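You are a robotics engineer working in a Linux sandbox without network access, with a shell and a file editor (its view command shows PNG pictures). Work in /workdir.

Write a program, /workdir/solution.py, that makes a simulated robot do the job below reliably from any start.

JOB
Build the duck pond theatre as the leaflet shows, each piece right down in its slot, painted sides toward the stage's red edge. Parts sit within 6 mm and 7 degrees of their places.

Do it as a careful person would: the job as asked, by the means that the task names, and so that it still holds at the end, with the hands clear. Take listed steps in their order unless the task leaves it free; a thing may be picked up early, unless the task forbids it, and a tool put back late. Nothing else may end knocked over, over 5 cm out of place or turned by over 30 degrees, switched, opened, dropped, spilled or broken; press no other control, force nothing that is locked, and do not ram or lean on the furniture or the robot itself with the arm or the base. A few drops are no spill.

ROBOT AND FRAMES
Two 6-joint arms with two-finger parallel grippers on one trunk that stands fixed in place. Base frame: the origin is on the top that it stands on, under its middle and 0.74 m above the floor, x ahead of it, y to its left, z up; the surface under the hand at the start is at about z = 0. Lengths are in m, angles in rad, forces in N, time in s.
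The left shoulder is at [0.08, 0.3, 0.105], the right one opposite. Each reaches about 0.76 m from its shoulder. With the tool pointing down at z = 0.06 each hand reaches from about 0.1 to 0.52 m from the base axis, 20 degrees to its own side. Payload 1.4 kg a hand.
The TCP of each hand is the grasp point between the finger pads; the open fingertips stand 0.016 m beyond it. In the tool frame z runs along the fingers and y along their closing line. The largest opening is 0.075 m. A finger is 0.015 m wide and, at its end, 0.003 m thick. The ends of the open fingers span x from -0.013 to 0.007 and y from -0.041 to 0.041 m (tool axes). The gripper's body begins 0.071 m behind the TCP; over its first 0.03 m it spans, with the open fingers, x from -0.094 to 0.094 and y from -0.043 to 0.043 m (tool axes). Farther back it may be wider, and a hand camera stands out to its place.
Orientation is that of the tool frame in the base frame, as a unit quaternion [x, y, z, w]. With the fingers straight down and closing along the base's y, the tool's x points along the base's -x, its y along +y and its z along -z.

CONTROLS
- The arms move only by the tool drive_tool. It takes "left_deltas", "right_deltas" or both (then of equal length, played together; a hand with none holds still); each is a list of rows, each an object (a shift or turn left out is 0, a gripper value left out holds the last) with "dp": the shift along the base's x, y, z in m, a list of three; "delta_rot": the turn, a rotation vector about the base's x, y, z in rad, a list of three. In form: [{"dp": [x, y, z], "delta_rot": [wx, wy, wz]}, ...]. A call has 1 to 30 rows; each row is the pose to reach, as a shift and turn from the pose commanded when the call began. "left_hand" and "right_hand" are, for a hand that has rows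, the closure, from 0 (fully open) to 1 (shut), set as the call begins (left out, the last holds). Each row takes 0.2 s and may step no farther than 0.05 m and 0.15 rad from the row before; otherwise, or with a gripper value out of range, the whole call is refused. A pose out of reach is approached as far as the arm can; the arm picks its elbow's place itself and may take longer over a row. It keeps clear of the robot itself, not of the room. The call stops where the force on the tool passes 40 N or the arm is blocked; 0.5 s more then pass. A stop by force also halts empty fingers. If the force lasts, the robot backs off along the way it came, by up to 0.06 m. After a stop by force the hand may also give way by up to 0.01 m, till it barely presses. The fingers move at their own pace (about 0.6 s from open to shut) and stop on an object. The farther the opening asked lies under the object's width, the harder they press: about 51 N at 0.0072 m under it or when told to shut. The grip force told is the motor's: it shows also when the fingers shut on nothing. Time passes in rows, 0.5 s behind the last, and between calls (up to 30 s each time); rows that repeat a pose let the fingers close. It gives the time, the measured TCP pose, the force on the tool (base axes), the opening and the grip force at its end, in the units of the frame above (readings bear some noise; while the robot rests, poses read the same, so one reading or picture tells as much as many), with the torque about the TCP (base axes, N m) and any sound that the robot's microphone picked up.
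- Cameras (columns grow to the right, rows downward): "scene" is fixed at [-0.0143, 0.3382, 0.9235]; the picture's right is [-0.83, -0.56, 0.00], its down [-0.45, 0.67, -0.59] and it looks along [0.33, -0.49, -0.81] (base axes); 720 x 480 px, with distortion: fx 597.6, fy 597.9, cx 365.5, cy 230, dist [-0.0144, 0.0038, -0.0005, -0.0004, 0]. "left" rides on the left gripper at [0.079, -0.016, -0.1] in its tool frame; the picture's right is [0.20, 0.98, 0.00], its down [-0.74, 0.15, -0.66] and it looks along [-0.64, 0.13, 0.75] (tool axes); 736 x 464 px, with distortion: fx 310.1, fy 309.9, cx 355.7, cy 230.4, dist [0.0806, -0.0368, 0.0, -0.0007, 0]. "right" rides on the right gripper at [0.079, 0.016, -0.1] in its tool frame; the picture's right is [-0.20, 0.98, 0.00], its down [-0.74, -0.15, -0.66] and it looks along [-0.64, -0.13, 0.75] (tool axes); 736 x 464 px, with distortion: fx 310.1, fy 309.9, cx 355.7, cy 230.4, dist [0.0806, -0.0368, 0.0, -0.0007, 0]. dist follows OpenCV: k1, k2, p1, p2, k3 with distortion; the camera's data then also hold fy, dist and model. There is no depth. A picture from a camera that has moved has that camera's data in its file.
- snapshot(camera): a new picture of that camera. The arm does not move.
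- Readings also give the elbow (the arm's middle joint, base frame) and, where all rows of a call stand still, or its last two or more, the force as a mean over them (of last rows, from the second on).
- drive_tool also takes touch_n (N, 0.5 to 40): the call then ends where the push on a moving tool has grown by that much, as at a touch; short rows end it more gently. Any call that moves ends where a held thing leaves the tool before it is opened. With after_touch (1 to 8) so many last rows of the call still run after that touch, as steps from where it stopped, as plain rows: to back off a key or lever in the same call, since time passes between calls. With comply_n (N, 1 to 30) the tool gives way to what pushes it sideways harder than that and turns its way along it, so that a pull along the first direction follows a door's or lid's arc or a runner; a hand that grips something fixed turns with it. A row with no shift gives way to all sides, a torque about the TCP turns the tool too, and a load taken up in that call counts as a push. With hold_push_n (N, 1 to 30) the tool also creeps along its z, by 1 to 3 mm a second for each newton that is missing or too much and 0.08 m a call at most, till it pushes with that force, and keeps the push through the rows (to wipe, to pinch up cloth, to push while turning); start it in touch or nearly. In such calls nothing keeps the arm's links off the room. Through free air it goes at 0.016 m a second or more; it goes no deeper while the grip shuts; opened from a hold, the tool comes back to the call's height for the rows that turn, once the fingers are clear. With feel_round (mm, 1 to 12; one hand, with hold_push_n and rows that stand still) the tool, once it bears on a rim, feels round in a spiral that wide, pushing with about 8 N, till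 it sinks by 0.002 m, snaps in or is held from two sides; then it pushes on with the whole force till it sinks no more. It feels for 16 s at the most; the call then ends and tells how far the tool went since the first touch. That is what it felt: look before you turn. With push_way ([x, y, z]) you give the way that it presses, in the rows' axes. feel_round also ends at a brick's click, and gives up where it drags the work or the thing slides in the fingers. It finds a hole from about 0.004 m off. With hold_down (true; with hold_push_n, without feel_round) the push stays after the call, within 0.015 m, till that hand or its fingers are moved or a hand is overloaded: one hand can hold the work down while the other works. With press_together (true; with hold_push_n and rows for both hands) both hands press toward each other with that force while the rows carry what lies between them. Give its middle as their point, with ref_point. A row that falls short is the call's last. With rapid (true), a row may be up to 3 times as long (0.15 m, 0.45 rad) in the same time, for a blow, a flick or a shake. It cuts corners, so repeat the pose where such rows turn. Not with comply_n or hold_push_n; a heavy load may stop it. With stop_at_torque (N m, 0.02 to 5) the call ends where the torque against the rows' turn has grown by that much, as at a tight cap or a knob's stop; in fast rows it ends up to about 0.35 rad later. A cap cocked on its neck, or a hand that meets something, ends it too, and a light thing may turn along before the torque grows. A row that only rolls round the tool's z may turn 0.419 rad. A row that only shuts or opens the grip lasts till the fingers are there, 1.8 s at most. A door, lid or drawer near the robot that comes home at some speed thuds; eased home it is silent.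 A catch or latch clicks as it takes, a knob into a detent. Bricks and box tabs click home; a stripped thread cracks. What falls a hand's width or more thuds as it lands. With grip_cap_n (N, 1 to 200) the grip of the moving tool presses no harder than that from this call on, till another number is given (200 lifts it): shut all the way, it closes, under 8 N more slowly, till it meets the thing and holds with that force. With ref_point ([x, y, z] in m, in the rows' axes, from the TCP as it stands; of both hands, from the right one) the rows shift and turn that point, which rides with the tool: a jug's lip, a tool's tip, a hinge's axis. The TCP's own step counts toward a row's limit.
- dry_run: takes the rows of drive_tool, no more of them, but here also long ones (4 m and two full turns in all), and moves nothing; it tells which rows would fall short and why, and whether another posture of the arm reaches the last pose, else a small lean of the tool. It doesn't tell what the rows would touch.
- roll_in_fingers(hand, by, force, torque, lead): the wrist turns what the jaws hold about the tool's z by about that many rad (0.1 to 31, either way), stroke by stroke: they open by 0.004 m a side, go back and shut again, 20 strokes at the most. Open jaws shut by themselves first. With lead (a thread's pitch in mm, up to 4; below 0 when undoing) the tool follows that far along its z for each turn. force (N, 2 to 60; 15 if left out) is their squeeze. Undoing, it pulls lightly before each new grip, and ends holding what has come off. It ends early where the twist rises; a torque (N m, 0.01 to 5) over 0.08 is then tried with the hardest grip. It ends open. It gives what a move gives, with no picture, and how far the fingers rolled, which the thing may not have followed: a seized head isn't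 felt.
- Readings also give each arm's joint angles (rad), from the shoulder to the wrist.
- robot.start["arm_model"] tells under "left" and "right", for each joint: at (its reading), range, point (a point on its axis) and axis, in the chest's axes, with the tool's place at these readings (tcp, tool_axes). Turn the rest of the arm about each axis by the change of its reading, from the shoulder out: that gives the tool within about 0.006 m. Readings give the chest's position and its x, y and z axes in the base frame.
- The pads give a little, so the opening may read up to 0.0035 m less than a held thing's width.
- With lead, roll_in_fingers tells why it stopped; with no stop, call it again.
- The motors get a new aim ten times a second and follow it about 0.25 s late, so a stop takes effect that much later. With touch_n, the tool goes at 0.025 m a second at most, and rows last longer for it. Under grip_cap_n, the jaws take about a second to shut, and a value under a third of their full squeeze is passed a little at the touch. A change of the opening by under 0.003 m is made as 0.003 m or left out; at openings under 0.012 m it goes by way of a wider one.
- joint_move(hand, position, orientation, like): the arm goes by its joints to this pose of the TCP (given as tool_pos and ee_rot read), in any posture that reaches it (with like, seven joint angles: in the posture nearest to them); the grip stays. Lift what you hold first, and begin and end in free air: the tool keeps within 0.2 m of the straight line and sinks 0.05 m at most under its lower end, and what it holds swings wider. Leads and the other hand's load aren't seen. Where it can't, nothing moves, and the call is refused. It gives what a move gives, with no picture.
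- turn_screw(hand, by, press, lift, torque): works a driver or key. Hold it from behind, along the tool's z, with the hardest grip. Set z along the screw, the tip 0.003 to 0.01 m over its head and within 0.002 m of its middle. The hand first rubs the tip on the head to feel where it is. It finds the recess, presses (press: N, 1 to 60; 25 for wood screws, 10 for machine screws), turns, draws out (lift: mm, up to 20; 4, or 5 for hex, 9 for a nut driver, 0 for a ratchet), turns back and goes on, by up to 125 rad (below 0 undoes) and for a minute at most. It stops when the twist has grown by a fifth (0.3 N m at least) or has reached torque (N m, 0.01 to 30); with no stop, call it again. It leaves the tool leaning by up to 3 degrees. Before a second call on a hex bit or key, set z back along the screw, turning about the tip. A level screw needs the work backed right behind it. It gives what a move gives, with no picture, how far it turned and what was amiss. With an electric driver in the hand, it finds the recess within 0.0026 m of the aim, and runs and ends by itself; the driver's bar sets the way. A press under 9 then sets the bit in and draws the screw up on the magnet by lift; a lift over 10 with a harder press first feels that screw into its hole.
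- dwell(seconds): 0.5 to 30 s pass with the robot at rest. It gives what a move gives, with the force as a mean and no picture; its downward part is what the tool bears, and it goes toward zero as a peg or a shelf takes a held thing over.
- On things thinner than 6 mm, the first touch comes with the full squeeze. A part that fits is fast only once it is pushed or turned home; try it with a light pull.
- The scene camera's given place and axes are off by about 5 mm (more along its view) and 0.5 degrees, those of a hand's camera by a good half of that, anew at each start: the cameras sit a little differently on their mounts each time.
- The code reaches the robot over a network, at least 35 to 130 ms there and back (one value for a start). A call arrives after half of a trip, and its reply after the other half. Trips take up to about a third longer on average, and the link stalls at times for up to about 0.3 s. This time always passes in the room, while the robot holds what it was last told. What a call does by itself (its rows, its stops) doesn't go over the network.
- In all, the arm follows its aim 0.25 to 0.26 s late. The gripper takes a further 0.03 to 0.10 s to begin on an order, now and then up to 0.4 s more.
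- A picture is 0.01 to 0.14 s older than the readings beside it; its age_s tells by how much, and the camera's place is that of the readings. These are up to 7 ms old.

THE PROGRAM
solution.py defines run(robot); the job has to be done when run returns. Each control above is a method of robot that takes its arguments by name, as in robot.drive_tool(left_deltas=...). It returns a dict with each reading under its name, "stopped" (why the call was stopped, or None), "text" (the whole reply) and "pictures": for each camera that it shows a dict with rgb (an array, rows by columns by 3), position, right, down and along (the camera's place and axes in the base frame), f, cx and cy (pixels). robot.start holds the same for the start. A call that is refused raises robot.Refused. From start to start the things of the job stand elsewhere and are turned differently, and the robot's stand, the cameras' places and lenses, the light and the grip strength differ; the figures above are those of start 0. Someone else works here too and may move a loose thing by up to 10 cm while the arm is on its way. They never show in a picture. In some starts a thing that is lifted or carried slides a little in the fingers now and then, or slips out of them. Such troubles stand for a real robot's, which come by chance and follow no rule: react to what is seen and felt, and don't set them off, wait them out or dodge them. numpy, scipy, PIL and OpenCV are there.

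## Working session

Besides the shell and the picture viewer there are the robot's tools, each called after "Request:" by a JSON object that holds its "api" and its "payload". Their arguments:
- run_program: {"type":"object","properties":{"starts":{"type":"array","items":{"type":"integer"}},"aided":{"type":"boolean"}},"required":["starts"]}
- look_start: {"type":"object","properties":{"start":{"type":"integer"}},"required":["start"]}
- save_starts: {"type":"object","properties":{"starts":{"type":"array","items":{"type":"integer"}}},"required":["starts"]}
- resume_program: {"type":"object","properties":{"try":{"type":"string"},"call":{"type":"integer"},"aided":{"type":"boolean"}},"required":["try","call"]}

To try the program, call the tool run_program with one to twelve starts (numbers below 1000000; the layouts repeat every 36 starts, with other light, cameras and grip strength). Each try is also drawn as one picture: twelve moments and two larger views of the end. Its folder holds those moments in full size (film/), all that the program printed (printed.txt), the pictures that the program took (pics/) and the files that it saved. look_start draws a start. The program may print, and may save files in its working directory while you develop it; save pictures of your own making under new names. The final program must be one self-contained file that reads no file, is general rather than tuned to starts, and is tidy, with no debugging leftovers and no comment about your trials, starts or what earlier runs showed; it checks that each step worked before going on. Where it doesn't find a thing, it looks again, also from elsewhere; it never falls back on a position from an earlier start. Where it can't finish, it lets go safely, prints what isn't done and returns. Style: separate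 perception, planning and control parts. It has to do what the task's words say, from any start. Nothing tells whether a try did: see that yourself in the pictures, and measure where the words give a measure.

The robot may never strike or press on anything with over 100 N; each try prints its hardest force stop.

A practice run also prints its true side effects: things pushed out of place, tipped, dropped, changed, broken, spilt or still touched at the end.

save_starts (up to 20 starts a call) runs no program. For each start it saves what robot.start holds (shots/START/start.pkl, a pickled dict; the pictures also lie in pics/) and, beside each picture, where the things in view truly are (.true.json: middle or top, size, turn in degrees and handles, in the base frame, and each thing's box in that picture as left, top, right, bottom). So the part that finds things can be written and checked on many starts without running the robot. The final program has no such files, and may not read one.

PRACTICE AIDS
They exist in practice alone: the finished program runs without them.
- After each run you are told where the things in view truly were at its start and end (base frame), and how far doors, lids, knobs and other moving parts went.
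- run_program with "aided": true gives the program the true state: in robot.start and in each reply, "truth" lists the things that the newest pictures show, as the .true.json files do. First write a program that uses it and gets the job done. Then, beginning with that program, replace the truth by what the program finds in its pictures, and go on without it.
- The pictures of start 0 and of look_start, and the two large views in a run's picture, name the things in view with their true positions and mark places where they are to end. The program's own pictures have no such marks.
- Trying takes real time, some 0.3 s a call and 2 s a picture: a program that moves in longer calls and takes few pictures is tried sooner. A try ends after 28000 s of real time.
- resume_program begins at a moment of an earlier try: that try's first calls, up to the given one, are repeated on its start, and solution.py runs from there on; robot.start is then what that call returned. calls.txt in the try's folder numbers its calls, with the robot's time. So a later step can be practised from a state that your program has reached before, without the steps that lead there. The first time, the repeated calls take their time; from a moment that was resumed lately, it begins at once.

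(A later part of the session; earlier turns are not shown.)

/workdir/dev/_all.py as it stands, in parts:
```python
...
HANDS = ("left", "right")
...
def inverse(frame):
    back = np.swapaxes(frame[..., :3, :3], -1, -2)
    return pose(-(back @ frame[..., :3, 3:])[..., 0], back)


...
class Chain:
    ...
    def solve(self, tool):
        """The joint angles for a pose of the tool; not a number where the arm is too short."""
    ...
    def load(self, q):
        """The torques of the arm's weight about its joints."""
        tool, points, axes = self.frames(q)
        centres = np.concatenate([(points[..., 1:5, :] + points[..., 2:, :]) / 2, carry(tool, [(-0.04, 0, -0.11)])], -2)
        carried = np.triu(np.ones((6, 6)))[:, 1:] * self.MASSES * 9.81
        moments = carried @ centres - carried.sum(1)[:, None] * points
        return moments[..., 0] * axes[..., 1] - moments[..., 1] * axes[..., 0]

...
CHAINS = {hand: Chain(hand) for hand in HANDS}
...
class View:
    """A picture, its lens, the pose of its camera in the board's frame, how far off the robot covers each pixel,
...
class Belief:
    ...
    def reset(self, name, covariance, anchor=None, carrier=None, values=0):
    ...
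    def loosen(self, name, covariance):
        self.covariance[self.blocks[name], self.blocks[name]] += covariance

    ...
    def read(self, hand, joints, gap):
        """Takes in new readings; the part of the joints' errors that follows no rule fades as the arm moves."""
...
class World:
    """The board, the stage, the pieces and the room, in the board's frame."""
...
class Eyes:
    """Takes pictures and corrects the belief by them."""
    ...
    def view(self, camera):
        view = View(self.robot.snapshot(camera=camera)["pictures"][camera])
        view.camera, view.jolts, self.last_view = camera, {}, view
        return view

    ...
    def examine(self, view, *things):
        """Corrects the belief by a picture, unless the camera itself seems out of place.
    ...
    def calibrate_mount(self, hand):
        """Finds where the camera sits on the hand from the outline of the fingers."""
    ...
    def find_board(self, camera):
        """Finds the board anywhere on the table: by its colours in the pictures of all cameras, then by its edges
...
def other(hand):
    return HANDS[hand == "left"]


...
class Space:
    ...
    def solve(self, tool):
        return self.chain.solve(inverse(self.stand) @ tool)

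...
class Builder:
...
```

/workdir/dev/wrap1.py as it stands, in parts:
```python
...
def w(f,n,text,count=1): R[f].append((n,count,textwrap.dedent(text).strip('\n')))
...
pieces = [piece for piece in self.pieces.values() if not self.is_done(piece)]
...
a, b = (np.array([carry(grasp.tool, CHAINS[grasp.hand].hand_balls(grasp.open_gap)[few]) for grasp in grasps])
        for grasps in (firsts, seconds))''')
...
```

```bash
cd /workdir; cat src/p4b_finder.py; cat src/p1_geometry.py
```

```text
# ======================================================================================
# Perception: finding a thing anywhere in a picture
# ======================================================================================


def hues(colours):
    """Colours as shares of their sum, with a little of their brightness."""
    values = np.minimum(colours, 255) + 6.0
    total = values.sum(-1, keepdims=True)
    return np.concatenate([values / total - 1 / 3, 0.1 * np.log(total)], -1)


def misfit(seen, expected):
    """How far hues are from those expected, from 0 to 1; strong ones vary more."""
    tolerance = 0.07 + 0.36 * np.linalg.norm(expected[..., :3], axis=-1)
    return np.minimum(np.linalg.norm(seen - expected, axis=-1) / tolerance, 1)


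def sorted_out(colours):
    """A few colours that stand for these, and which of them each is like."""
    _, first, kinds = np.unique((colours // 16) @ (1, 32, 1024), return_index=True, return_inverse=True)
    return colours[first], kinds


def surface(shape, count=160):
    """Patches of a shape as it looks from six sides: their middles, their normals scaled by their areas, and their
    colours in full light."""
    size, patches = shape.high - shape.low, []
    pitch = np.sqrt(2 * size @ np.roll(size, 1) / count)
    for side in np.r_[np.eye(3), -np.eye(3)]:
        counts = np.where(side, 1, np.ceil(size / pitch)).astype(int)
        eye = (shape.low + shape.high) / 2 + 50 * side
        rays = unit(shape.low + size * (np.array(list(np.ndindex(*counts))) + 0.5) / counts - eye)
        reach, colours = trace(eye, rays, [Body(shape, np.eye(4))])
        area = np.prod(np.where(side, 1, size / counts))
        patches += [(eye + far * ray, area * side, colour)
                    for far, ray, colour in zip(reach, rays, colours / lit(side[None], UP)) if np.isfinite(far)]
    return map(np.array, zip(*patches))


class Ground:
    """The table and what lies on it between the robot's feet and the leaflet: heights, and the look from above."""
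    CORNER, CELL, SIZE = np.array([-0.18, -0.6]), 0.003, np.array([160, 400])

    def __init__(self, bodies):
        eye = 50 * UP
        spots = self.CORNER + self.CELL * np.indices(self.SIZE).reshape(2, -1).T
        rays = unit(np.pad(spots, ((0, 0), (0, 1))) - eye)
        reach, colours = trace(eye, rays, bodies)
        self.heights, self.tones = np.maximum(eye[2] + rays[:, 2] * reach, 0), tones(colours)

    def _cells(self, points):
        cells = np.rint((points[..., :2] - self.CORNER) / self.CELL).astype(int)
        return np.clip(cells, 0, self.SIZE - 1) @ (self.SIZE[1], 1)

    def holds(self, points, beyond=0.0):
        """Whether they are over it, or no farther than this beyond its far side."""
        far = self.CORNER + self.CELL * self.SIZE + (beyond, 0)
        return ((points[..., :2] > self.CORNER) & (points[..., :2] < far)).all(-1)

    def rest(self, shape, frames):
        """The poses raised or lowered till the shape touches."""
        points = carry(frames, shape.some(50))
        return shifted(frames, (self.heights[self._cells(points)] - points[..., 2]).max(1)[:, None] * UP)

    def likeness(self, points, seen):
        """How well the tones seen at these points go with its own."""
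        seen, expected = (values - values.mean(0) for values in (seen, self.tones[self._cells(points)]))
        return (seen * expected).sum() / np.sqrt((seen ** 2).sum() * (expected ** 2).sum() + 1)

    def seek(self, views):
        """Its pose on the table that goes best with the colours in these views, whose poses are in the base frame."""
        spots = np.array(list(itertools.product(np.arange(0.1, 0.6, 0.012), np.arange(-0.64, 0.42, 0.012), [0.012])))
        points = np.vstack([spots[view.shows(spots)] for view in views])
        seen = tones(np.vstack([view.colours(view.project(spots))[view.shows(spots)] for view in views]))
        centre, span = np.array([0.32, -0.1, 0.0]), np.array([0.16, 0.28, 0.3])
        for count, narrowing in (((15, 25, 7), 0.2), ((9, 11, 7), 0.3), ((7, 7, 7), 0)):
            guesses = centre + span * np.array(list(itertools.product(*(np.linspace(-1, 1, n) for n in count))))
            frames = pose(guesses * (1, 1, 0), about(2, guesses[:, 2]))
            best = np.argmax([self.likeness(carry(back, points), seen) for back in inverse(frames)])
            centre, span = guesses[best], narrowing * span
        return frames[best]


class Clues:
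    """For each pixel of a view and each colour of a palette, how much better that colour accounts for the pixel
    than the known scene does."""
    STRIDE = 2

    def __init__(self, view, palette, scene, ground):
        self.view, self.eye, self.size = view, view.pose[:3, 3], view.size // self.STRIDE
        seen = cv2.resize(view.image, tuple(self.size), interpolation=cv2.INTER_AREA).reshape(-1, 3)
        self.rays = view.rays((np.indices(self.size[::-1]).reshape(2, -1).T[:, ::-1] + 0.5) * self.STRIDE - 0.5)
        self.reach, expected = trace(self.eye, self.rays, scene + view.fingers)
        shown = np.isinf(view.cover[::self.STRIDE, ::self.STRIDE].ravel())
        shown &= ground.holds(floor(self.eye, self.rays), 0.15)
        known = shown & np.isfinite(self.reach) & (seen.max(1) < 250)
        ratios = np.r_[seen[known] / expected[known], [(1, 1, 1)]]
        tint = np.median(ratios / ratios.mean(1, keepdims=True), 0) * np.median(ratios)
        unexplained = self._unexplained(seen, expected, tint, shown)
        self.gains = shown * (unexplained - misfit(hues(seen), hues(palette * tint)[:, None]))

    def _unexplained(self, seen, expected, tint, shown):
        """How far each pixel is from any blend of the colours that the scene should have there or next to it.
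        Large areas are taken to have the colour that most of them shows."""
        palette, kinds = sorted_out(expected)
        areas = [seen[shown & (kinds == kind)] for kind in range(len(palette))]
        usual = [np.median(area, 0) if len(area) > 1500 else colour * tint for area, colour in zip(areas, palette)]
        image = hues(np.array(usual))[kinds].reshape(*self.size[::-1], 4)
        low, high = (spread_out(image, np.ones((3, 3))).reshape(-1, 4) for spread_out in (cv2.erode, cv2.dilate))
        return misfit(hues(seen), np.clip(hues(seen), low, high))

    def weigh(self, points, areas, kinds):
        """For stacks of patches, the gain of each stack and the area that it should show."""
        offsets = points - self.eye
        lengths = np.linalg.norm(offsets, axis=2)
        cells = (self.view.pixels(offsets @ self.view.pose[:3, :3]) + 0.5) // self.STRIDE
        inside = ((cells >= 0) & (cells < self.size)).all(2)
        index = np.where(inside, cells @ (1, self.size[0]), 0).astype(int)
        facing = np.maximum(-(areas * offsets).sum(2) / lengths, 0) * inside * (lengths < self.reach[index] + 0.004)
        return (facing * self.gains[kinds, index]).sum(1), facing.sum(1)


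class Finder:
    """Proposes poses at which a shape accounts for colours in some pictures that the rest of the scene does not."""

    def __init__(self, views, shape, scene, ground, rng):
        self.shape, self.ground, self.rng = shape, ground, rng
        self.points, self.areas, colours = surface(shape)
        palette, self.kinds = sorted_out(colours)
        self.shaded = len(palette)
        self.clues = [Clues(view, np.r_[palette, SIDE_LIGHT * palette], scene, ground) for view in views]

    def score(self, frames):
        """For a stack of poses, about what share of the shape accounts for something."""
        points, areas = carry(frames, self.points), carry(pose(rotation=frames[:, :3, :3]), self.areas)
        kinds = self.kinds + self.shaded * (unit(areas)[..., 2] < 0.5)
        gain, area = np.sum([clues.weigh(points, areas, kinds) for clues in self.clues], 0)
        return gain / (area + 0.1 * len(self.clues) * np.abs(self.areas).sum()) * self.ground.holds(frames[:, :3, 3])

    def _likelihood(self, frames, rests):
        """The score, less for poses that are tilted from all attitudes of rest."""
        tilts = np.linalg.norm(frames[:, None, 2, :3] - rests[:, 2], axis=2).min(1)
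        return self.score(frames) * (0.75 + 0.25 / (1 + tilts / 0.1))

    def _seeds(self, clues, rests, tilt, count):
        """Poses that put a patch of the shape on a pixel of its colour."""
        gains = np.maximum(clues.gains.reshape(2, self.shaded, -1).max(0), 0)
        odds = gains ** 2 * np.bincount(self.kinds)[:, None] + 1e-12
        kinds, pixels = np.unravel_index(self.rng.choice(odds.size, count, p=odds.ravel() / odds.sum()), odds.shape)
        patches = np.argmax((self.kinds == kinds[:, None]) * self.rng.random((count, len(self.kinds))), 1)
        tilts = Rotation.from_rotvec(tilt * self.rng.standard_t(2, (count, 3))).as_matrix()
        frames = pose(rotation=about(2, self.rng.uniform(-np.pi, np.pi, count)) @ tilts @ self.rng.choice(rests, count))
        for _ in range(2):
            spots = carry(frames, self.points[patches, None])[:, 0]
            hits = clues.eye + (floor(clues.eye, clues.rays[pixels]) - clues.eye) * (1 - spots[:, 2:] / clues.eye[2])
            frames = self.ground.rest(self.shape, shifted(frames, hits - spots))
        return frames

    def _polish(self, frame, rests, tilt):
        middle, size = pose((self.shape.low + self.shape.high) / 2), np.linalg.norm(self.shape.high - self.shape.low)
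        frames = frame[None]
        for scatter in np.geomspace(0.1 * size, 0.001, 9):
            frames = np.repeat(frames @ middle, 240 // len(frames), 0)
            steps = self.rng.normal(size=(len(frames), 6)) * (self.rng.random((len(frames), 6)) < 0.6)
            steps *= np.r_[[scatter] * 3, tilt, tilt, 2 * scatter / size]
            turns = Rotation.from_rotvec(steps[:, 3:]).as_matrix()
            frames = pose(frames[:, :3, 3] + steps[:, :3], turns @ frames[:, :3, :3])
            frames = self.ground.rest(self.shape, frames @ inverse(middle))
            frames = frames[np.argsort(-self._likelihood(frames, rests))[:6]]
        return frames[0]

    def proposals(self, rests, tilt, count):
        """So many different poses, the best first. The shape rests in one of these attitudes, about so much tilted."""
        frames = np.concatenate([self._seeds(clues, rests, tilt, 2000) for clues in np.resize(self.clues, 10)])
        scores, found = np.concatenate([self._likelihood(part, rests) for part in np.split(frames, 10)]), []
        corners = np.array(list(itertools.product(*zip(self.shape.low, self.shape.high))))
        for _ in range(2 * count):
            seed = frames[scores.argmax()]
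            found.append(self._polish(seed, rests, tilt))
            for frame in (seed, found[-1]):
                apart = np.linalg.norm(carry(frames, corners) - carry(frame, corners), axis=2).mean(1)
                scores[apart < 0.2 * np.linalg.norm(corners[0] - corners[-1])] = -np.inf
        return [found[k] for k in np.argsort(-self._likelihood(np.array(found), rests))[:count]]
# ======================================================================================
# Geometry
# ======================================================================================


def turn(vector):
    return cv2.Rodrigues(np.asarray(vector, float))[0]


def turn_vector(matrix):
    m = matrix
    sines = np.array([m[2, 1] - m[1, 2], m[0, 2] - m[2, 0], m[1, 0] - m[0, 1]]) / 2
    sine, cosine = np.linalg.norm(sines), (m[0, 0] + m[1, 1] + m[2, 2] - 1) / 2
    if cosine < -0.9:
        return Rotation.from_matrix(m[:3, :3]).as_rotvec()
    return sines * (np.arctan2(sine, cosine) / sine if sine > 1e-12 else 1)


def about(axis, angle):
    """Rotations about one of the three axes, for one angle or an array of them."""
    matrix = np.zeros(np.shape(angle) + (3, 3))
    i, j = (axis + 1) % 3, (axis + 2) % 3
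    matrix[..., axis, axis] = 1
    matrix[..., i, i] = matrix[..., j, j] = np.cos(angle)
    matrix[..., j, i] = np.sin(angle)
    matrix[..., i, j] = -matrix[..., j, i]
    return matrix


def pose(position=(0, 0, 0), rotation=np.eye(3)):
    matrix = np.zeros(np.broadcast_shapes(np.shape(position)[:-1], np.shape(rotation)[:-2]) + (4, 4))
    matrix[..., :3, :3], matrix[..., :3, 3], matrix[..., 3, 3] = rotation, position, 1
    return matrix


def inverse(frame):
    back = np.swapaxes(frame[..., :3, :3], -1, -2)
    return pose(-(back @ frame[..., :3, 3:])[..., 0], back)


def carry(frame, points):
    """The points of a frame (or of each of a stack of frames) in outer axes."""
    shift = frame[..., None, :3, 3] if frame.ndim > 2 else frame[:3, 3]
    return np.asarray(points, float) @ np.swapaxes(frame[..., :3, :3], -1, -2) + shift


def nudged(frame, step):
    """The frame shifted by step[:3] and turned about its own origin by step[3:], in outer axes."""
    return pose(frame[:3, 3] + step[:3], turn(step[3:6]) @ frame[:3, :3])


def shifted(frame, shift):
    return pose(frame[..., :3, 3] + shift, frame[..., :3, :3])


def difference(frame, reference):
    """The step that nudges reference into frame."""
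    return np.r_[frame[:3, 3] - reference[:3, 3], turn_vector(frame[:3, :3] @ reference[:3, :3].T)]


def swung(covariance, arm):
    """The covariance of a frame's step, given that of a pivot from which it lies at this offset."""
    lever = np.eye(6)
    lever[:3, 3:] = np.cross(arm, np.eye(3))
    return lever @ covariance @ lever.T


def spread(*deviations):
    return np.diag(np.square(np.hstack(deviations).astype(float)))


def unit(v):
    return v / np.maximum(np.linalg.norm(v, axis=-1, keepdims=True), 1e-12)


def rectangle(u0, u1, v0, v1):
    return [(u0, v0), (u1, v0), (u1, v1), (u0, v1)]


def ellipse(u, v, width, height=None):
    height = height or width
    angles = np.linspace(0, 2 * np.pi, int(10 * np.sqrt(max(width, height))), endpoint=False)
    return np.c_[u + width * np.cos(angles), v + height * np.sin(angles)]


def star(u, v, outer, inner, tips, first):
    angles = np.radians(first) + np.arange(2 * tips) * np.pi / tips
    return np.tile([outer, inner], tips)[:, None] * np.c_[np.cos(angles), np.sin(angles)] + (u, v)


def merged(outlines, within=rectangle(-150, 150, 0, 150)):
    """The outline of several overlapping ones, cut to a rectangle."""
    fine = 16
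    low = np.maximum(np.vstack(outlines).min(0), np.min(within, 0))
    high = np.minimum(np.vstack(outlines).max(0), np.max(within, 0))
    image = np.zeros(np.rint((high - low) * fine).astype(int)[::-1] + 1, np.uint8)
    for outline in outlines:
        cv2.fillPoly(image, [np.rint((np.array(outline) - low) * fine).astype(np.int32)], 1)
    contour = max(cv2.findContours(image, cv2.RETR_EXTERNAL, cv2.CHAIN_APPROX_SIMPLE)[0], key=cv2.contourArea)
    return cv2.approxPolyDP(contour, 0.1 * fine, True)[:, 0] / fine + low


def sampled(lines, spacing):
    """Points along straight lines, the lines' directions, and two normals for each: those of the facets that meet
    in a line which shows only as a silhouette, or that of the face which a line is painted on."""
    points, directions, facets = [], [], []
    for a, b, *normals in lines:
        count = max(1, int(np.linalg.norm(b - a) / spacing))
        points.append(a + (b - a) * ((np.arange(count) + 0.5) / count)[:, None])
        directions.append(np.tile(unit(b - a), (count, 1)))
        facets.append(np.tile(normals or np.zeros((2, 3)), (count, 1, 1)))
    return np.vstack(points), np.vstack(directions), np.vstack(facets)


def lit(normals, up):
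    """The share of a colour that faces show, in light from above."""
    return (SIDE_LIGHT + (1 - SIDE_LIGHT) * (normals @ up))[:, None]


class Wedge:
    """A solid of one colour between two level rectangles, each given as z, x from and to, y from and to (mm)."""

    def __init__(self, first, second, colour):
        self.corners = np.array([[(x, y, z) for x, y in rectangle(*box)] for z, *box in (first, second)]) * MM
        a, b = self.corners
        normals = unit(np.r_[np.cross(np.roll(a, -1, 0) - a, b - a), [(0, 0, 1), (0, 0, 1)]])
        anchors = np.r_[a, a[:1], b[:1]]
        self.normals = normals * np.sign((normals * (anchors - self.corners.mean((0, 1)))).sum(1))[:, None]
        self.levels = (self.normals * anchors).sum(1)
        self.colour = np.array(colour, float)

    def distance(self, points):
        return (points @ self.normals.T - self.levels).max(-1)

    def cast(self, origin, rays, shrink, up):
        slopes = rays @ self.normals.T
        steps = (self.levels - shrink - self.normals @ origin) / np.where(np.abs(slopes) < 1e-9, 1e-9, slopes)
        entries = np.where(slopes <= -1e-9, steps, 0)
        hit = np.flatnonzero(entries.max(1) < np.where(slopes > -1e-9, steps, np.inf).min(1))
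        return hit, entries[hit].max(1), self.colour * lit(self.normals[entries[hit].argmax(1)], up)

    def edges(self, spacing):
        a, b = self.corners
        return sampled([*zip(a, np.roll(a, 1, 0)), *zip(b, np.roll(b, 1, 0)), *zip(a, b)], spacing)


class Prism:
    """An outline (mm) drawn out along one axis, with paint on one of its two faces.

    Upright prisms have their outline in y and z and their paint toward -x; flat ones have it in x and y
    and their paint on top. The odd colour is that of an upright one's back, or of a flat one's side toward -x.
    A decal is an outline with a colour.
    """
    CELL = 0.25 * MM
    BORDER = 40

    def __init__(self, outline, depth, paint, side, odd=None, decals=(), flat=False):
        self.outline = np.array(outline, float) * MM
        if cv2.contourArea(np.float32(outline), True) < 0:
            self.outline = self.outline[::-1]
        ways = unit(np.roll(self.outline, -1, 0) - self.outline)
        self.normals = np.c_[ways[:, 1], -ways[:, 0], np.zeros(len(ways))]
        self.axes = [0, 1, 2] if flat else [1, 2, 0]
        self.low = np.r_[self.outline.min(0), depth[0] * MM]
        self.high = np.r_[self.outline.max(0), depth[1] * MM]
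        self.flat = flat
        self.is_box = len(outline) == 4
        self.decals = [np.array(shape, float) * MM for shape, _ in decals]
        self.colours = np.array([side, side if odd is None else odd, paint] + [c for _, c in decals], float)
        self.cell = max(self.CELL, (self.high - self.low)[:2].max() / 1100)
        self.corner = self.low[:2] - self.BORDER * self.cell
        size = np.ceil((self.high[:2] - self.corner) / self.cell).astype(int) + self.BORDER
        inside = self._filled(np.zeros(size[::-1], np.uint8), self.outline, 1)
        self.field = self.cell * (cv2.distanceTransform(1 - inside, cv2.DIST_L2, 5)
                                  - cv2.distanceTransform(inside, cv2.DIST_L2, 5) + inside)
        self.painting = np.full(size[::-1], 2, np.uint8)
        for index, shape in enumerate(self.decals):
            self._filled(self.painting, shape, 3 + index)

    def _filled(self, image, shape, value):
        return cv2.fillPoly(image, [np.round((shape - self.corner) / self.cell * 16).astype(np.int32)], value, shift=4)

    def _cells(self, points):
        cells = np.rint((points[..., :2] - self.corner) / self.cell).astype(int)
        return np.clip(cells[..., 1], 0, self.field.shape[0] - 1), np.clip(cells[..., 0], 0, self.field.shape[1] - 1)

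    def _outer(self, local):
        points = np.empty_like(local)
        points[..., self.axes] = local
        return points

    def distance(self, points):
        local = points[..., self.axes]
        beyond = np.maximum(self.low - local, local - self.high)
        across = np.hypot(np.maximum(beyond[..., 0], 0), np.maximum(beyond[..., 1], 0))
        across = np.where(across > 0, across, beyond[..., :2].max(-1))
        if not self.is_box:
            across = np.maximum(across, self.field[self._cells(local)])
        along = beyond[..., 2]
        return np.hypot(np.maximum(across, 0), np.maximum(along, 0)) + np.minimum(np.maximum(across, along), 0)

    def cast(self, origin, rays, shrink, up):
        """Which rays hit, how far out, and the colour there."""
        origin, rays = origin[self.axes], rays[:, self.axes]
        rays = np.where(np.abs(rays) < 1e-9, 1e-9, rays)
        first, second = (self.low + shrink - origin) / rays, (self.high - shrink - origin) / rays
        entries = np.minimum(first, second)
        hit = np.flatnonzero(np.maximum(entries.max(1), 0) < np.maximum(first, second).min(1))
        if len(hit) == 0:
            return hit, np.zeros(0), np.zeros((0, 3))
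        rays, enter, leave = rays[hit], entries[hit, 2], np.maximum(first, second)[hit, 2]
        face = (enter > 0) & (self.field[self._cells(origin + enter[:, None] * rays)] <= -shrink)
        face &= entries[hit].argmax(1) == 2
        corners = self.outline - shrink * unit(self.normals + np.roll(self.normals, 1, 0))[:, :2] - origin[:2]
        sides = rays[:, :2] @ (corners[:, ::-1] * (1, -1)).T
        slopes = rays @ self.normals.T
        steps = (corners * self.normals[:, :2]).sum(1) / np.minimum(slopes, -1e-9)
        crossing = (sides * np.roll(sides, -1, 1) <= 0) & (slopes < 0) & (steps > 0)
        steps = np.where(crossing & (steps >= enter[:, None] - 1e-4) & (steps <= leave[:, None]), steps, np.inf)
        near = np.where(face, enter, steps.min(1))
        kept = np.isfinite(near)
        face, rays, near, facet = face[kept], rays[kept], near[kept], steps[kept].argmin(1)
        painted = face & ((rays[:, 2] < 0) == self.flat)
        odd = self.normals[facet, 0] < -0.5 if self.flat else face
        painting = self.painting[self._cells(origin + near[:, None] * rays)]
        colours = self.colours[np.where(painted, painting, odd.astype(int))]
        light = lit(np.where(face[:, None], -np.sign(rays) * (0, 0, 1), self.normals[facet]), up[self.axes])
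        return hit[kept], near, colours * (1 if self.flat else light / np.where(face[:, None], SIDE_LIGHT, 1))

    def edges(self, spacing):
        """Points on the edges and the decals' borders."""
        painted = (self.high[2],) if self.flat else (self.low[2], (0, 0, -1), (0, 0, 0))
        loops = [(self.outline, self.low[2]), (self.outline, self.high[2])]
        loops += [(decal, *painted) for decal in self.decals]
        lines = [(np.r_[a, w], np.r_[b, w], *normals)
                 for loop, w, *normals in loops for a, b in zip(loop, np.roll(loop, -1, 0))]
        across = [(np.r_[corner, self.low[2]], np.r_[corner, self.high[2]]) + ((a, b) if a @ b > 0.8 else ())
                  for corner, a, b in zip(self.outline, self.normals, np.roll(self.normals, 1, 0))]
        parts = zip(sampled(lines, spacing), sampled(across, spacing if self.flat else spacing / 2))
        return [self._outer(np.vstack(part)) for part in parts]


class Shape:
    """A rigid thing made of prisms and wedges. Its handle is the prism by whose faces it is pinched."""
    SPACING = 1.5 * MM

    def __init__(self, solids, handle=None):
        self.solids, self.handle = solids, handle or solids[0]
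        edges = [solid.edges(self.SPACING) for solid in solids]
        self.points, self.directions, self.facets = map(np.vstack, zip(*edges))
        self.boxes = [(points.min(0), points.max(0)) for points, _, _ in edges]
        self.rank = (np.arange(len(self.points)) * 0.6180339887) % 1
        self.low, self.high = self.points.min(0), self.points.max(0)

    def some(self, count):
        """So many points on its edges."""
        return self.points[self.rank < count / len(self.rank)]

    def distance(self, points):
        return np.min([solid.distance(points) for solid in self.solids], axis=0)


class Body:
    """A shape at a pose in the board's frame."""

    def __init__(self, shape, frame):
        self.shape, self.pose = shape, frame
```

```bash
cd /workdir; cat src/p3_robot.py; cat src/p2_kit.py | cut -c1-140; cat dev/lib.py | head -60
```

```text
# ======================================================================================
# The robot: kinematics and shape
# ======================================================================================

WIDEST_GAP = 0.075
# Sections of a finger in the tool's frame (mm): z, x from and to, inner and outer face beyond half the gap.
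FINGER = np.array([(16, -4.4, 6.1, 0, 3), (4, -15.6, 6.1, 0, 5), (-5.7, -23.7, 6.1, 0.3, 6.5),
                   (-49.6, -65.5, 6.6, 3.6, 22.9)])
FINGER_SHAPES = {side: Shape([Wedge(*np.multiply(pair, (1, 1, 1, side, side)), DARK)
                              for pair in zip(FINGER, FINGER[1:])]) for side in (1, -1)}


def finger_balls():
    """Balls (x, y, z, radius in mm) that fill a finger, with smaller ones along the rim of its heel."""
    balls = []
    for z in (14.5, 10, 4, -3, -11, -21, -33, -45):
        back, front, inner, outer = (np.interp(-z, -FINGER[:, 0], FINGER[:, k]) for k in range(1, 5))
        radius = (outer - inner) / 2
        for x in np.linspace(back + 0.7 * radius, front - 0.7 * radius, int((front - back) / max(1.7 * radius, 5)) + 1):
            balls.append((x, inner + radius, z, radius))
    balls += [(x, 19.5, -56.5, 5.5) for x in np.linspace(-88, 3, 11)] + [(x, 9, -56.5, 6) for x in (-87, -77, -67, 2)]
    balls += [(x, np.interp(-z, (30, 51), (13, 21)), z, 3.5) for x, z in
              ((-45, -32), (-51, -37), (-57, -42), (-65, -46), (-73, -50), (-81, -52), (4, -33), (4, -42), (4, -50))]
    return np.array(balls)


PAD = MM * np.array([(x, 0, z) for z, back in ((14.5, -5), (10, -9), (5, -14), (0, -17))
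                     for x in np.linspace(back, 5, 4)])
PINCH, FINGERTIP = PAD.mean(0), np.array([0.85, 0, 16]) * MM


class Chain:
    """One arm as built. Joint angles come as arrays of six, or stacks of them."""
    LOW = np.array([-2.583, -1.536, 0.035, -1.536, 0.035, -2.059])
    HIGH = np.array([3.019, 2.059, 3.054, 1.536, 3.107, 2.059])
    SHOULDER, UPPER, FORE, WRIST = 0.02, 0.264, np.array([0.245, 0, 0.06]), 0.074
    TOOL = np.array([0.044, 0, 0.1662])
    FLANGE = about(1, np.pi / 2)
    MASSES = np.array([0.9, 0.9, 0.45, 0.4, 0.7])

    def __init__(self, hand):
        self.side = 1 if hand == "right" else -1
        self.foot = np.array([0.06, -0.3 * self.side, 0.105])
        lens = np.array([79, 16.5 * self.side, -100])
        across, along = unit(np.array([[-0.203 * self.side, 0.979, 0], [-0.643, -0.133 * self.side, 0.754]]))
        self.mount = pose(lens * MM, Rotation.from_matrix(np.c_[across, np.cross(along, across), along]).as_matrix())
        camera = lens + (8, 2 * self.side, -9)
        rigid = [(x, *ring) for x in np.linspace(-89, 2, 9) for side in (1, -1)
                 for ring in ((38 * side, -77, 6), (30 * side, -67, 5.5))]
        rigid += [(x, y, -70, 8) for x in (-86, 0) for y in (-20, -7, 7, 20)]
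        rigid += [(x, y, -85, 14) for x in np.linspace(-80, -7, 4) for y in np.linspace(-29, 29, 4)]
        rigid += [(-44, 0, z, 34) for z in (-115, -140, -165)] + [(-85, 0, -108, 20), (*camera, 20)]
        rigid += [(*spot, 8) for spot in np.linspace(camera, (-20, 0, -135), 8)[1:-1]]
        finger = finger_balls()
        self.hand = np.vstack([finger, finger * (1, -1, 1, 1), rigid]) * MM
        self.sliding = np.r_[np.ones(len(finger)), -np.ones(len(finger)), np.zeros(len(rigid))]
        self.radii = np.r_[self.hand[:, 3], [0.04] * 2, [0.042] * 7, [0.042] * 6]
        self.berth = self.radii + np.r_[np.where(self.sliding, 0.002, 0.008), [0.015] * 15]

    def frames(self, q):
        """The tool's pose, a point on each joint's axis, and the axes."""
        q = np.moveaxis(np.asarray(q, float), -1, 0)
        turret = about(2, self.side * q[0])
        upper, fore = turret @ about(1, q[1]), turret @ about(1, q[1] + q[2] - np.pi / 2)
        wrist = fore @ about(1, q[3])
        head = wrist @ about(2, self.side * (np.pi / 2 - q[4]))
        tool = head @ about(0, self.side * q[5]) @ self.FLANGE
        links = [0 * turret[..., 0], self.SHOULDER * turret[..., 0], self.UPPER * upper[..., 2], fore @ self.FORE,
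                 self.WRIST * wrist[..., 0], 0 * turret[..., 0]]
        points = self.foot + np.cumsum(np.stack(links, -2), -2)
        axes = [self.side * turret[..., 2], turret[..., 1], turret[..., 1], turret[..., 1],
                -self.side * wrist[..., 2], self.side * head[..., 0]]
        return pose(points[..., 5, :] + tool @ self.TOOL, tool), points, np.stack(axes, -2)

    def tool(self, q):
        return self.frames(q)[0]

    def rates(self, q):
        """How the tool shifts and turns with each joint."""
        tool, points, axes = self.frames(q)
        return np.r_[np.cross(axes, tool[:3, 3] - points).T, axes.T]

    def solve(self, tool):
        """The joint angles for a pose of the tool; not a number where the arm is too short."""
        wrist = tool[..., :3, 3] - tool[..., :3, :3] @ self.TOOL - self.foot
        yaw = np.arctan2(wrist[..., 1], wrist[..., 0])
        head = about(2, -yaw) @ tool[..., :3, :3] @ self.FLANGE.T
        swing = np.arcsin(np.clip(head[..., 1, 0], -1, 1))
        pitch = np.arctan2(-head[..., 0, 0], -head[..., 2, 0]) + np.pi / 2
        rest = about(2, -swing) @ about(1, -pitch) @ head
        out = np.hypot(wrist[..., 0], wrist[..., 1]) - self.SHOULDER - self.WRIST * np.cos(pitch)
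        up = wrist[..., 2] + self.WRIST * np.sin(pitch)
        fore = np.linalg.norm(self.FORE)
        cosine = (out ** 2 + up ** 2 - self.UPPER ** 2 - fore ** 2) / (2 * self.UPPER * fore)
        bend = np.arccos(np.where(np.abs(cosine) < 1, cosine, np.nan))
        shoulder = np.arctan2(out, up) - np.arctan2(fore * np.sin(bend), self.UPPER + fore * np.cos(bend))
        elbow = bend + np.arctan2(self.FORE[2], self.FORE[0])
        roll = np.arctan2(rest[..., 2, 1], rest[..., 1, 1])
        return np.stack([self.side * yaw, shoulder, elbow, pitch - shoulder - elbow + np.pi / 2,
                         np.pi / 2 - self.side * swing, self.side * roll], -1)

    def margin(self, q):
        """How far the joints are from their limits, and the arm from a straight elbow or a wrist over the shoulder."""
        fore = q[..., 1] + q[..., 2]
        out = (self.SHOULDER + self.UPPER * np.sin(q[..., 1]) + self.FORE[0] * np.sin(fore)
               - self.FORE[2] * np.cos(fore) + self.WRIST * np.sin(fore + q[..., 3]))
        least = np.min([np.minimum(q - self.LOW, self.HIGH - q).min(-1), 0.35 * (q[..., 2] - 0.3),
                        0.5 * (np.sin(q[..., 4]) - 0.15), 2 * (out - 0.04)], axis=0)
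        return np.nan_to_num(least, nan=-1)

    def load(self, q):
        """The torques of the arm's weight about its joints."""
        tool, points, axes = self.frames(q)
        centres = np.concatenate([(points[..., 1:5, :] + points[..., 2:, :]) / 2, carry(tool, [(-0.04, 0, -0.11)])], -2)
        carried = np.triu(np.ones((6, 6)))[:, 1:] * self.MASSES * 9.81
        moments = carried @ centres - carried.sum(1)[:, None] * points
        return moments[..., 0] * axes[..., 1] - moments[..., 1] * axes[..., 0]

    def hand_balls(self, gap):
        return self.hand[:, :3] + np.outer(self.sliding, (0, gap / 2, 0))

    def balls(self, q, gap):
        """The centres of balls that fill the hand, the wrist (2), the forearm (7) and the upper arm (6)."""
        tool, points, axes = self.frames(q)
        shoulder, elbow, wrist, head = (points[..., k:k + 1, :] for k in range(1, 5))
        return np.concatenate([carry(tool, self.hand_balls(gap)), head, head - 0.045 * self.side * axes[..., 4:5, :],
                               wrist + (elbow - wrist) * np.linspace(0, 1, 7)[:, None],
                               elbow + (shoulder - elbow) * np.linspace(0, 1, 7)[1:, None]], -2)


CHAINS = {hand: Chain(hand) for hand in HANDS}


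def finger_bodies(tool, gap):
    return [Body(FINGER_SHAPES[side], tool @ pose((0, side * gap / 2, 0))) for side in (1, -1)]
# ======================================================================================
# The kit. All in mm. The board's frame: origin on the table under the stage's middle, x toward the back.
# A piece's frame: origin where its shoulder meets the middle of its tab, painted face toward -x.
# ======================================================================================

TABLE, WALL, DARK = (225, 195, 135), (205, 192, 175), (70, 70, 66)
MAT, WOOD, WOOD_SIDE = (85, 128, 115), (232, 208, 150), (135, 118, 80)
WHITE, HOLE, CARD_EDGE, CARD_BACK = (235, 235, 225), (70, 62, 48), (205, 208, 195), (136, 140, 131)
GRASS, POND, BANK, RED, YELLOW = (170, 225, 110), (155, 215, 250), (220, 160, 100), (175, 50, 45), (215, 170, 30)
BROWN, ORANGE = (110, 72, 42), (228, 112, 38)
TABLE_REACH = np.array([450, 650])
MAT_TOP, RACK_TOP, STAGE_TOP, TAB_DEPTH = 9, 24, 29, 13
SLOT_WIDTH, PILLAR_HEIGHT, NOTCH_DEPTH, HOOK_LENGTH = 4.4, 128, 8, 15.5
SLOT_PLAY = 0.06  # rad that a card can lean either way in its slot
LEAFLET_LEAN = np.radians(30)


def tab(length, root=0, end=-TAB_DEPTH):
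    half, knee = length / 2, end + 3 * np.sign(root - end)
    full, tip = (-2, 2, -half, half), (-0.7, 0.7, 1.3 - half, half - 1.3)
    return [Wedge((root, *full), (knee, *full), CARD_EDGE), Wedge((knee, *full), (end, *tip), CARD_EDGE)]


def card(outline, paint, decals, tab_length):
    return Shape([Prism(outline, (-2, 2), paint, CARD_EDGE, CARD_BACK, decals)] + tab(tab_length))


def sky_shape():
    outline = [(105, 0), (105, 140), (-42, 140), (-42, 132), (-62, 132), (-62, 140), (-105, 140), (-105, 0)]
    cloud = merged([ellipse(0, 20, 22, 7.5), ellipse(6, 26, 10, 8), ellipse(-8, 25, 8.5, 6)]) - (0, 20)
    return card(outline, (150, 205, 235), [(cloud + (57, 112), WHITE), (cloud + (1, 96), WHITE)], 100)


def hill_shape():
    light, dark, frame = ellipse(49.5, 0, 89.5, 76), ellipse(-50, 0, 94, 58), rectangle(-103, 103, 0, 90)
    dots = [(ellipse(y, z, 2), WHITE) for y, z in ((48, 62), (30, 58), (12, 50), (2, 38), (-14, 42), (-32, 47))]
    return card(merged([light, dark], frame), (120, 185, 80), [(merged([dark], frame), (85, 155, 65))] + dots, 76)


def tree_shape(crown_colour, dot_colour):
    trunk = [(17.4, 0), (7, 13), (6, 62), (-6, 62), (-7, 13), (-17.4, 0)]
    crown = [ellipse(14.5, 70, 17.2), ellipse(-14.5, 70, 17.2), ellipse(0, 88, 21.8)]
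    dots = [(ellipse(y, z, 2.7), dot_colour) for y, z in ((9, 98), (-8, 96), (6, 84), (18, 70), (-2, 68), (-17, 73))]
    return card(merged([trunk] + crown), BROWN, [(merged(crown), crown_colour)] + dots, 28)


def wave_shape(crests, height, paint, tab_length):
    top = np.c_[11.0 * np.arange(-crests + 1, crests), height - 5 * (np.arange(2 * crests - 1) % 2)]
    foam = np.r_[top - (0, 4.8), top[::-1] - (0, 7.0)]
    return card(np.r_[top, [(top[-1, 0], 0), (top[0, 0], 0)]], paint, [(foam, (190, 210, 215))], tab_length)


def duck_shape(scale, tab_length):
    head, beak = ellipse(13.5, 41.9, 14.2), ellipse(29, 40.5, 9.2, 3.9)
    outline = merged([ellipse(-0.9, 14.3, 27.7, 18.5), head, beak, [(-18.7, 27), (-34, 37), (-27.7, 13), (-18.7, 13)]])
    decals = [(merged([beak], rectangle(27.2, 45, 0, 60)), ORANGE), (ellipse(-5.2, 16, 14.7, 8.2), (180, 125, 20)),
              (ellipse(16.6, 45.3, 5.1), WHITE), (ellipse(17.9, 45, 2.6), DARK)]
    return card(outline * scale, YELLOW, [(shape * scale, colour) for shape, colour in decals], tab_length)


def reed_shape():
    heads = [ellipse(10, 35, 4.1, 9), ellipse(-10, 35, 4.1, 9), ellipse(0, 49, 4.1, 9)]
    stalks = [[(12.8, 0), (14.6, 25.8), (-14.6, 25.8), (-12.8, 0)],
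              rectangle(-3.2, 3.2, 20, 44), rectangle(8, 12, 20, 30), rectangle(-12, -8, 20, 30)]
    return card(merged(stalks + heads), (62, 130, 58), [(head, BROWN) for head in heads], 13)


def sun_shape():
    """Its origin is where its hook rests on an edge. It is pinched by its face and its hook."""
    rim, shaded = (165, 168, 158), (120, 122, 115)
    face = (ellipse(0, 0, 14.6), (240, 200, 25))
    disc = Prism(star(0, 0, 21, 17.2, 12, 15), (-5.4, -2.4), ORANGE, rim, CARD_BACK, [face])
    hook = [Wedge((0, -2.4, 5.4, -9, 9), (12, -2.4, 5.4, -9, 9), shaded),
            Wedge((0, 2.4, 5.4, -9, 9), (-12.5, 2.4, 5.4, -9, 9), shaded),
            Wedge((-12.5, 2.4, 5.4, -9, 9), (-HOOK_LENGTH, 3.4, 4.4, -9, 9), shaded)]
    return Shape([disc] + hook, Prism(rectangle(-9, 9, -12.5, 12), (-5.4, 5.4), ORANGE, CARD_EDGE))


def pillar_shape():
    bands = [(rectangle(-18, 18, 0, 5), YELLOW), (rectangle(-18, 18, 44, 50), YELLOW)]
    shaft = Prism(rectangle(-18, 18, 0, PILLAR_HEIGHT), (-5, 5), RED, CARD_EDGE, CARD_BACK, bands)
    return Shape([shaft] + tab(22) + tab(22, PILLAR_HEIGHT, PILLAR_HEIGHT + 10))


def arch_shape():
    """Its origin is the middle of its underside."""
    y = np.linspace(-128, 128, 25)
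    outline = np.r_[np.c_[y, 39.3 - 13 * (y / 128) ** 2], [(128, 0), (-128, 0)]]
    stars = [(star(y, 18.7, r, 0.45 * r, 5, 90), YELLOW) for y, r in ((0, 11), (45, 9), (-45, 9), (90, 7), (-90, 7))]
    band = (rectangle(-128, 128, 0, 4), YELLOW)
    return Shape([Prism(outline, (-6.5, 6.5), RED, CARD_EDGE, CARD_BACK, [band] + stars)])


class Part:
    """A part of the kit: its place in the racks, its seat in the theatre, and half the span of its tabs.

    Its gate is the height over the seat at which it may first catch, and it passes there best at an offset in x.
    It goes in leaning forward by so many rad, and so many more for each mm of height, to spare the wrist
    or a neighbour.
    """

    def __init__(self, name, shape, rack, seat, span, gate=TAB_DEPTH, offset=0, rests_on=(), lean=(0, 0)):
        self.name, self.shape, self.rests_on, self.lean = name, shape, rests_on, lean
        self.rack, self.seat = pose(np.r_[rack, RACK_TOP][:3] * MM), pose(np.r_[seat, STAGE_TOP][:3] * MM)
        self.span, self.gate, self.offset = span * MM, gate * MM, offset * MM
        self.hangs, self.stands = len(rests_on) == 1, len(rests_on) == 2
        self.carrier = rests_on[0] if self.hangs else "stage"

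    def way_in(self, height, offset=0.0):
        """Its pose at this height on the way in, in the frame of its seat."""
        lean = self.lean[0] + self.lean[1] * np.clip(height / MM - NOTCH_DEPTH, 0, 22)
        return pose((offset, 0, 0), about(1, -lean)) @ pose((0, 0, height))


def kit_list():
    """In the leaflet's order."""
    duckling, reed, pillar = duck_shape(0.583, 18), reed_shape(), pillar_shape()
    return [
        Part("sky", sky_shape(), (182, 267), (82, 0), 50, lean=(0.05, 0)),
        Part("sun", sun_shape(), (-81, 267, 59), (82, -52, STAGE_TOP + 132), 9, 23, -1.8, ["sky"], (0.05, 0.005)),
        Part("hill", hill_shape(), (182, -267), (54, 0), 38, lean=(0.05, 0)),
        Part("apple tree", tree_shape((50, 125, 58), (190, 55, 45)), (112, 322), (26, 66), 14),
        Part("cherry tree", tree_shape((215, 150, 175), WHITE), (112, 212), (26, -66), 14),
        Part("long wave", wave_shape(9, 30, (45, 88, 145), 58), (112, -267), (-2, 0), 29, lean=(0.05, 0)),
        Part("mother duck", duck_shape(1, 30), (42, 318.7), (-30, 42), 15),
        Part("first duckling", duckling, (42, 204.4), (-30, -16), 9),
        Part("second duckling", duckling, (42, -205.6), (-30, -60), 9),
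        Part("left reed", reed, (42, -275), (-58, 76), 6.5),
        Part("right reed", reed, (42, -340), (-58, -76), 6.5),
        Part("short wave", wave_shape(6, 17, (48, 130, 130), 44), (-23, 267), (-58, 0), 22),
        Part("left pillar", pillar, (-23, -222), (-84, 108), 11),
        Part("right pillar", pillar, (-23, -312), (-84, -108), 11),
        Part("arch", arch_shape(), (162, 0, MAT_TOP), (-84, 0, STAGE_TOP + PILLAR_HEIGHT), 108, 10, 0,
             ["left pillar", "right pillar"]),
    ]


def stage_shape(kit):
    slots = [(*part.seat[:2, 3] / MM, 2 * part.span / MM + 1) for part in kit if not part.rests_on]
    decals = [(rectangle(12, 98, -130, 130), GRASS), (rectangle(-98, -70, -130, 130), BANK)]
    for rim, colour in ((1.4, WHITE), (0, HOLE)):
        half = SLOT_WIDTH / 2 + rim
        decals += [(rectangle(x - half, x + half, y - size / 2 - rim, y + size / 2 + rim), colour)
                   for x, y, size in slots]
    outline, side, front = rectangle(-98.5, 98, -130, 130), (110, 95, 65), (140, 48, 42)
    return Shape([Prism(outline, (MAT_TOP, STAGE_TOP), POND, side, front, decals, flat=True)])


def board_shape():
    """The mat, the racks and the sun's holder."""
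    blocks = [rectangle(x - 11, x + 11, y - 95, y + 95) for x in (182, 112, 42, -23) for y in (267, -267)]
    blocks.append(rectangle(-96, -66, 237, 297))
    holder = Wedge((RACK_TOP, -83, -79, 251, 283), (59, -83, -79, 251, 283), CARD_EDGE)
    return Shape([Prism(rectangle(-113, 207, -380, 380), (0, MAT_TOP), MAT, (170, 145, 100), flat=True), holder]
                 + [Prism(block, (MAT_TOP, RACK_TOP), WOOD, WOOD_SIDE, flat=True) for block in blocks])


def leaflet_shape():
    """With the boldest patches of its print. Its origin is where the plane of its face meets the table."""
    green, blue, red = (85, 130, 55), (75, 120, 150), (110, 50, 50)
    patches = [(rectangle(-196.7, -105.7, 55.3, 85.7), green), (rectangle(-196.7, -105.7, 26, 55.3), blue),
               ([(176.3, 244.7), (105, 231.3), (113.7, 219), (186.3, 231.3)], green),
               ([(186.3, 231.3), (113.7, 219), (123.7, 207.3), (196, 219)], blue),
               ([(196, 219), (123.7, 207.3), (124.3, 199.7), (196.7, 213.3)], red),
               ([(64.3, 251.7), (25, 244.3), (25.7, 220.3), (63.7, 227.3)], blue),
               ([(-0.7, 226), (-74, 212.7), (-74, 188.7), (-0.7, 188.7)], (135, 165, 180)),
               ([(-7, 75.7), (-33.3, 75), (-56.7, 70.7), (-76.7, 62.7), (-76.3, 17.7), (-6, 29.7)], red)]
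    return Shape([Prism(rectangle(-210, 210, 6, 306), (0, 10), (200, 205, 200), WHITE, decals=patches)])


def room_shape(leaflet_reach):
    """What the arms keep away from besides the kit: the table, the walls, the shelves and, as long as the leaflet
    is not found, all the room that it may take."""
    blocks = [((-900, 900, -1200, 1200), (-100, 0)), ((440, 700, -1200, 1200), (0, 1000)),
              ((-900, 700, -900, -635), (0, 1000)), ((130, 700, 580, 1500), (0, 1000))]
    leaflet = Wedge((0, 220, 500, -330, 310), (280, 370, 500, -330, 310), WALL)
    return Shape([Wedge((low, *box), (high, *box), WALL) for box, (low, high) in blocks] + [leaflet] * leaflet_reach)


def trunk_shape():
    """The robot's mast, its head and its shoulders, in its base frame."""
    blocks = [((-65, 65, -65, 65), (0, 800)), ((-50, 250, -70, 70), (580, 780))]
    blocks += [((5, 115, y - 55, y + 55), (0, 150)) for y in (300, -300)]
    return Shape([Wedge((low, *box), (high, *box), DARK) for box, (low, high) in blocks])
import os; os.environ["OPENBLAS_NUM_THREADS"]=os.environ["OMP_NUM_THREADS"]="1"
import glob,pickle,json,os,sys,time
_src="".join(open(f).read()+"\n\n" for f in sorted(glob.glob("/workdir/src/p*.py")))
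if open('/workdir/dev/_all.py').read()!=_src: open('/workdir/dev/_all.py','w').write(_src)
exec(compile(_src,'/workdir/dev/_all.py','exec'))
np.set_printoptions(precision=4,suppress=True,linewidth=180)
def save(n,im): cv2.imwrite('/workdir/pics/'+n+'.png',np.ascontiguousarray(np.clip(im,0,255).astype(np.uint8)[...,::-1]))
def start(n): return pickle.load(open(f'/workdir/shots/{n}/start.pkl','rb'))
def truth(n): return json.load(open(f'/workdir/shots/{n}/pics/000_scene.true.json'))['things']
def stage_xy(n):
    t=[x for x in truth(n) if x['name']=='sky flat'][0]['centre']
    return np.array([t[0]-0.182,t[1]-0.267])
def draw(view,sets,sc=1,flip=True,text='',hid=True):
    im=view.image.copy()
    if hid: m=view.cover<9; im[m]=im[m]*0.75+[0,0,40]
    im=cv2.resize(im,None,fx=sc,fy=sc,interpolation=cv2.INTER_CUBIC); im=np.clip(im,0,255).astype(np.uint8)
    for e in sets:
        if e.view is not view: continue
        px=view.project(e.points()); m=e.misses if e.misses is not None else np.zeros(len(e))
        for p,k in zip(px,m):
            cv2.circle(im,tuple(np.round(((p+.5)*sc-.5)*16).astype(int)),14,(0,0,255) if k<1 else (255,0,0),-1,cv2.LINE_AA,4)
    if flip: im=np.ascontiguousarray(im[::-1,::-1])
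    cv2.putText(im,text,(5,18),0,0.55,(255,0,255),2)
    return im
def grid(ims,cols):
    ims=[cv2.resize(i,ims[0].shape[1::-1]) for i in ims]
    while len(ims)%cols: ims.append(ims[0]*0)
    return np.vstack([np.hstack(ims[i:i+cols]) for i in range(0,len(ims),cols)])
def ortho(view,o,u,v,w,h,scene=None):
    j,i=np.meshgrid(np.arange(w),np.arange(h))
    P=(np.array(o)+j[...,None]*np.array(u)+i[...,None]*np.array(v)).reshape(-1,3)
    m=view.project(P).reshape(h,w,2).astype(np.float32); ok=view.shows(P,1).reshape(h,w)
    return cv2.remap(view.image,m[...,0],m[...,1],cv2.INTER_CUBIC),ok
FITS=[]
def REPORT(fit,attempt): FITS.append(fit)
class Still:
    def __init__(s,st): s.start=st
    def snapshot(s,camera): return s.start
def reads(belief,r):
    for h in HANDS: belief.read(h,CHAINS[h].solve(pose(r[h+'_tool_pos'],Rotation.from_quat(r[h+'_ee_rot']).as_matrix())),r[h+'_finger_gap'])
```

```bash
cd /workdir; cat > dev/t90.py <<'E'
import sys; sys.path.insert(0,'/workdir/dev')
import lib
from lib import *
import copy
lib.SAY=lambda *a:None
F='/workdir/runs/031_start900035/pics/'
def pic(n):
    f=glob.glob(F+'%03d_*.json'%n)[0]; d=json.load(open(f)); d['rgb']=cv2.imread(f[:-4]+'png')[...,::-1]; return f.split('_')[-1][:-5],d
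def joints(h,d):
    return CHAINS[h].solve(View(d).told@inverse(CHAINS[h].mount))
class R:
    def snapshot(s,camera): return {'pictures':{camera:s.p[camera]}}
r=R(); w=World(); b=w.belief; e=Eyes(r,w)
def js(n): return json.load(open(F+n+'.json'))|{'rgb':cv2.imread(F+n+'.png')[...,::-1]}
r.p={c:js('000_'+c) for c in ('scene','left','right')}
for h in HANDS: b.read(h,joints(h,r.p[h]),0.075)
if not os.path.exists('/tmp/t90.pkl'):
    print(e.find_board('scene'))
    for h in HANDS: print(e.calibrate_mount(h))
    nums=sorted(int(os.path.basename(f)[:3]) for f in glob.glob(F+'*.json'))
    order=list(w.pieces.values())
    for n in [k for k in nums if 8<k<390]:
        c,d=pic(n)
        if c=='scene': continue
        if n>340:
            for p in order[:8]: b.reset(p.name,World.IN_SLOT,p.part.seat,'stage')
        b.read(other(c),Builder.PARKED,0.014); b.read(c,joints(c,d),0.012); r.p[c]=d
        if n<60 or n>340 or n%3==0:
            b.loosen('stage',World.BRUSHED/4)
            s=e.examine(e.view(c)); print(n,c,[v for v in s.values()],flush=True)
    pickle.dump(b.__dict__,open('/tmp/t90.pkl','wb'))
E
sed -i '$ d' dev/t90.py; echo "    pickle.dump(b.__dict__,open('/tmp/t90.pkl','wb'))" >> dev/t90.py; rm -f /tmp/t90.pkl; timeout 550 python3 dev/t90.py 2>&1 | tail -70 | tr '\n' ';'
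```

```text
32 right [True, True];35 right [True, True];37 right [True, True];43 left [True, True];45 left [True, True];52 left [True, True];57 right [True, True];58 left [True, True];60 right [True, True];66 left [True, True];69 left [True, True];78 left [True, True];81 left [True, True];84 right [True, True];90 right [True, True];99 right [True];111 left [True, True];114 left [True, True];117 right [True, True];126 left [True, True];135 left [True, True];144 right [True, True];168 right [False, True];177 right [False, True];180 left [True, True];186 left [True, True];192 left [True, True];201 left [False, True];204 left [False, True];207 left [False, True];219 right [True, True];228 right [True];234 right [True];240 right [True, True];243 left [True, True];246 right [True, True];258 right [True, True];267 right [True, True];279 left [True, True];282 left [True, True];288 right [False, True];294 right [False];297 left [True, True];303 left [False, True];306 left [True, True];318 right [True, True];321 right [True, True];324 left [False, True];330 left [True];333 left [True];339 right [True];342 right [True, True];344 right [True, True];348 right [True, True];352 left [True, True];353 right [True, True];355 left [True, True];356 right [True, True];358 right [True, True];360 right [True, True];362 right [True, True];364 right [True, True];367 left [True, True];368 right [True, True];371 left [True, True];372 right [True, True];376 left [True, True];380 right [True, True];383 right [True, True];387 right [True, True];
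```

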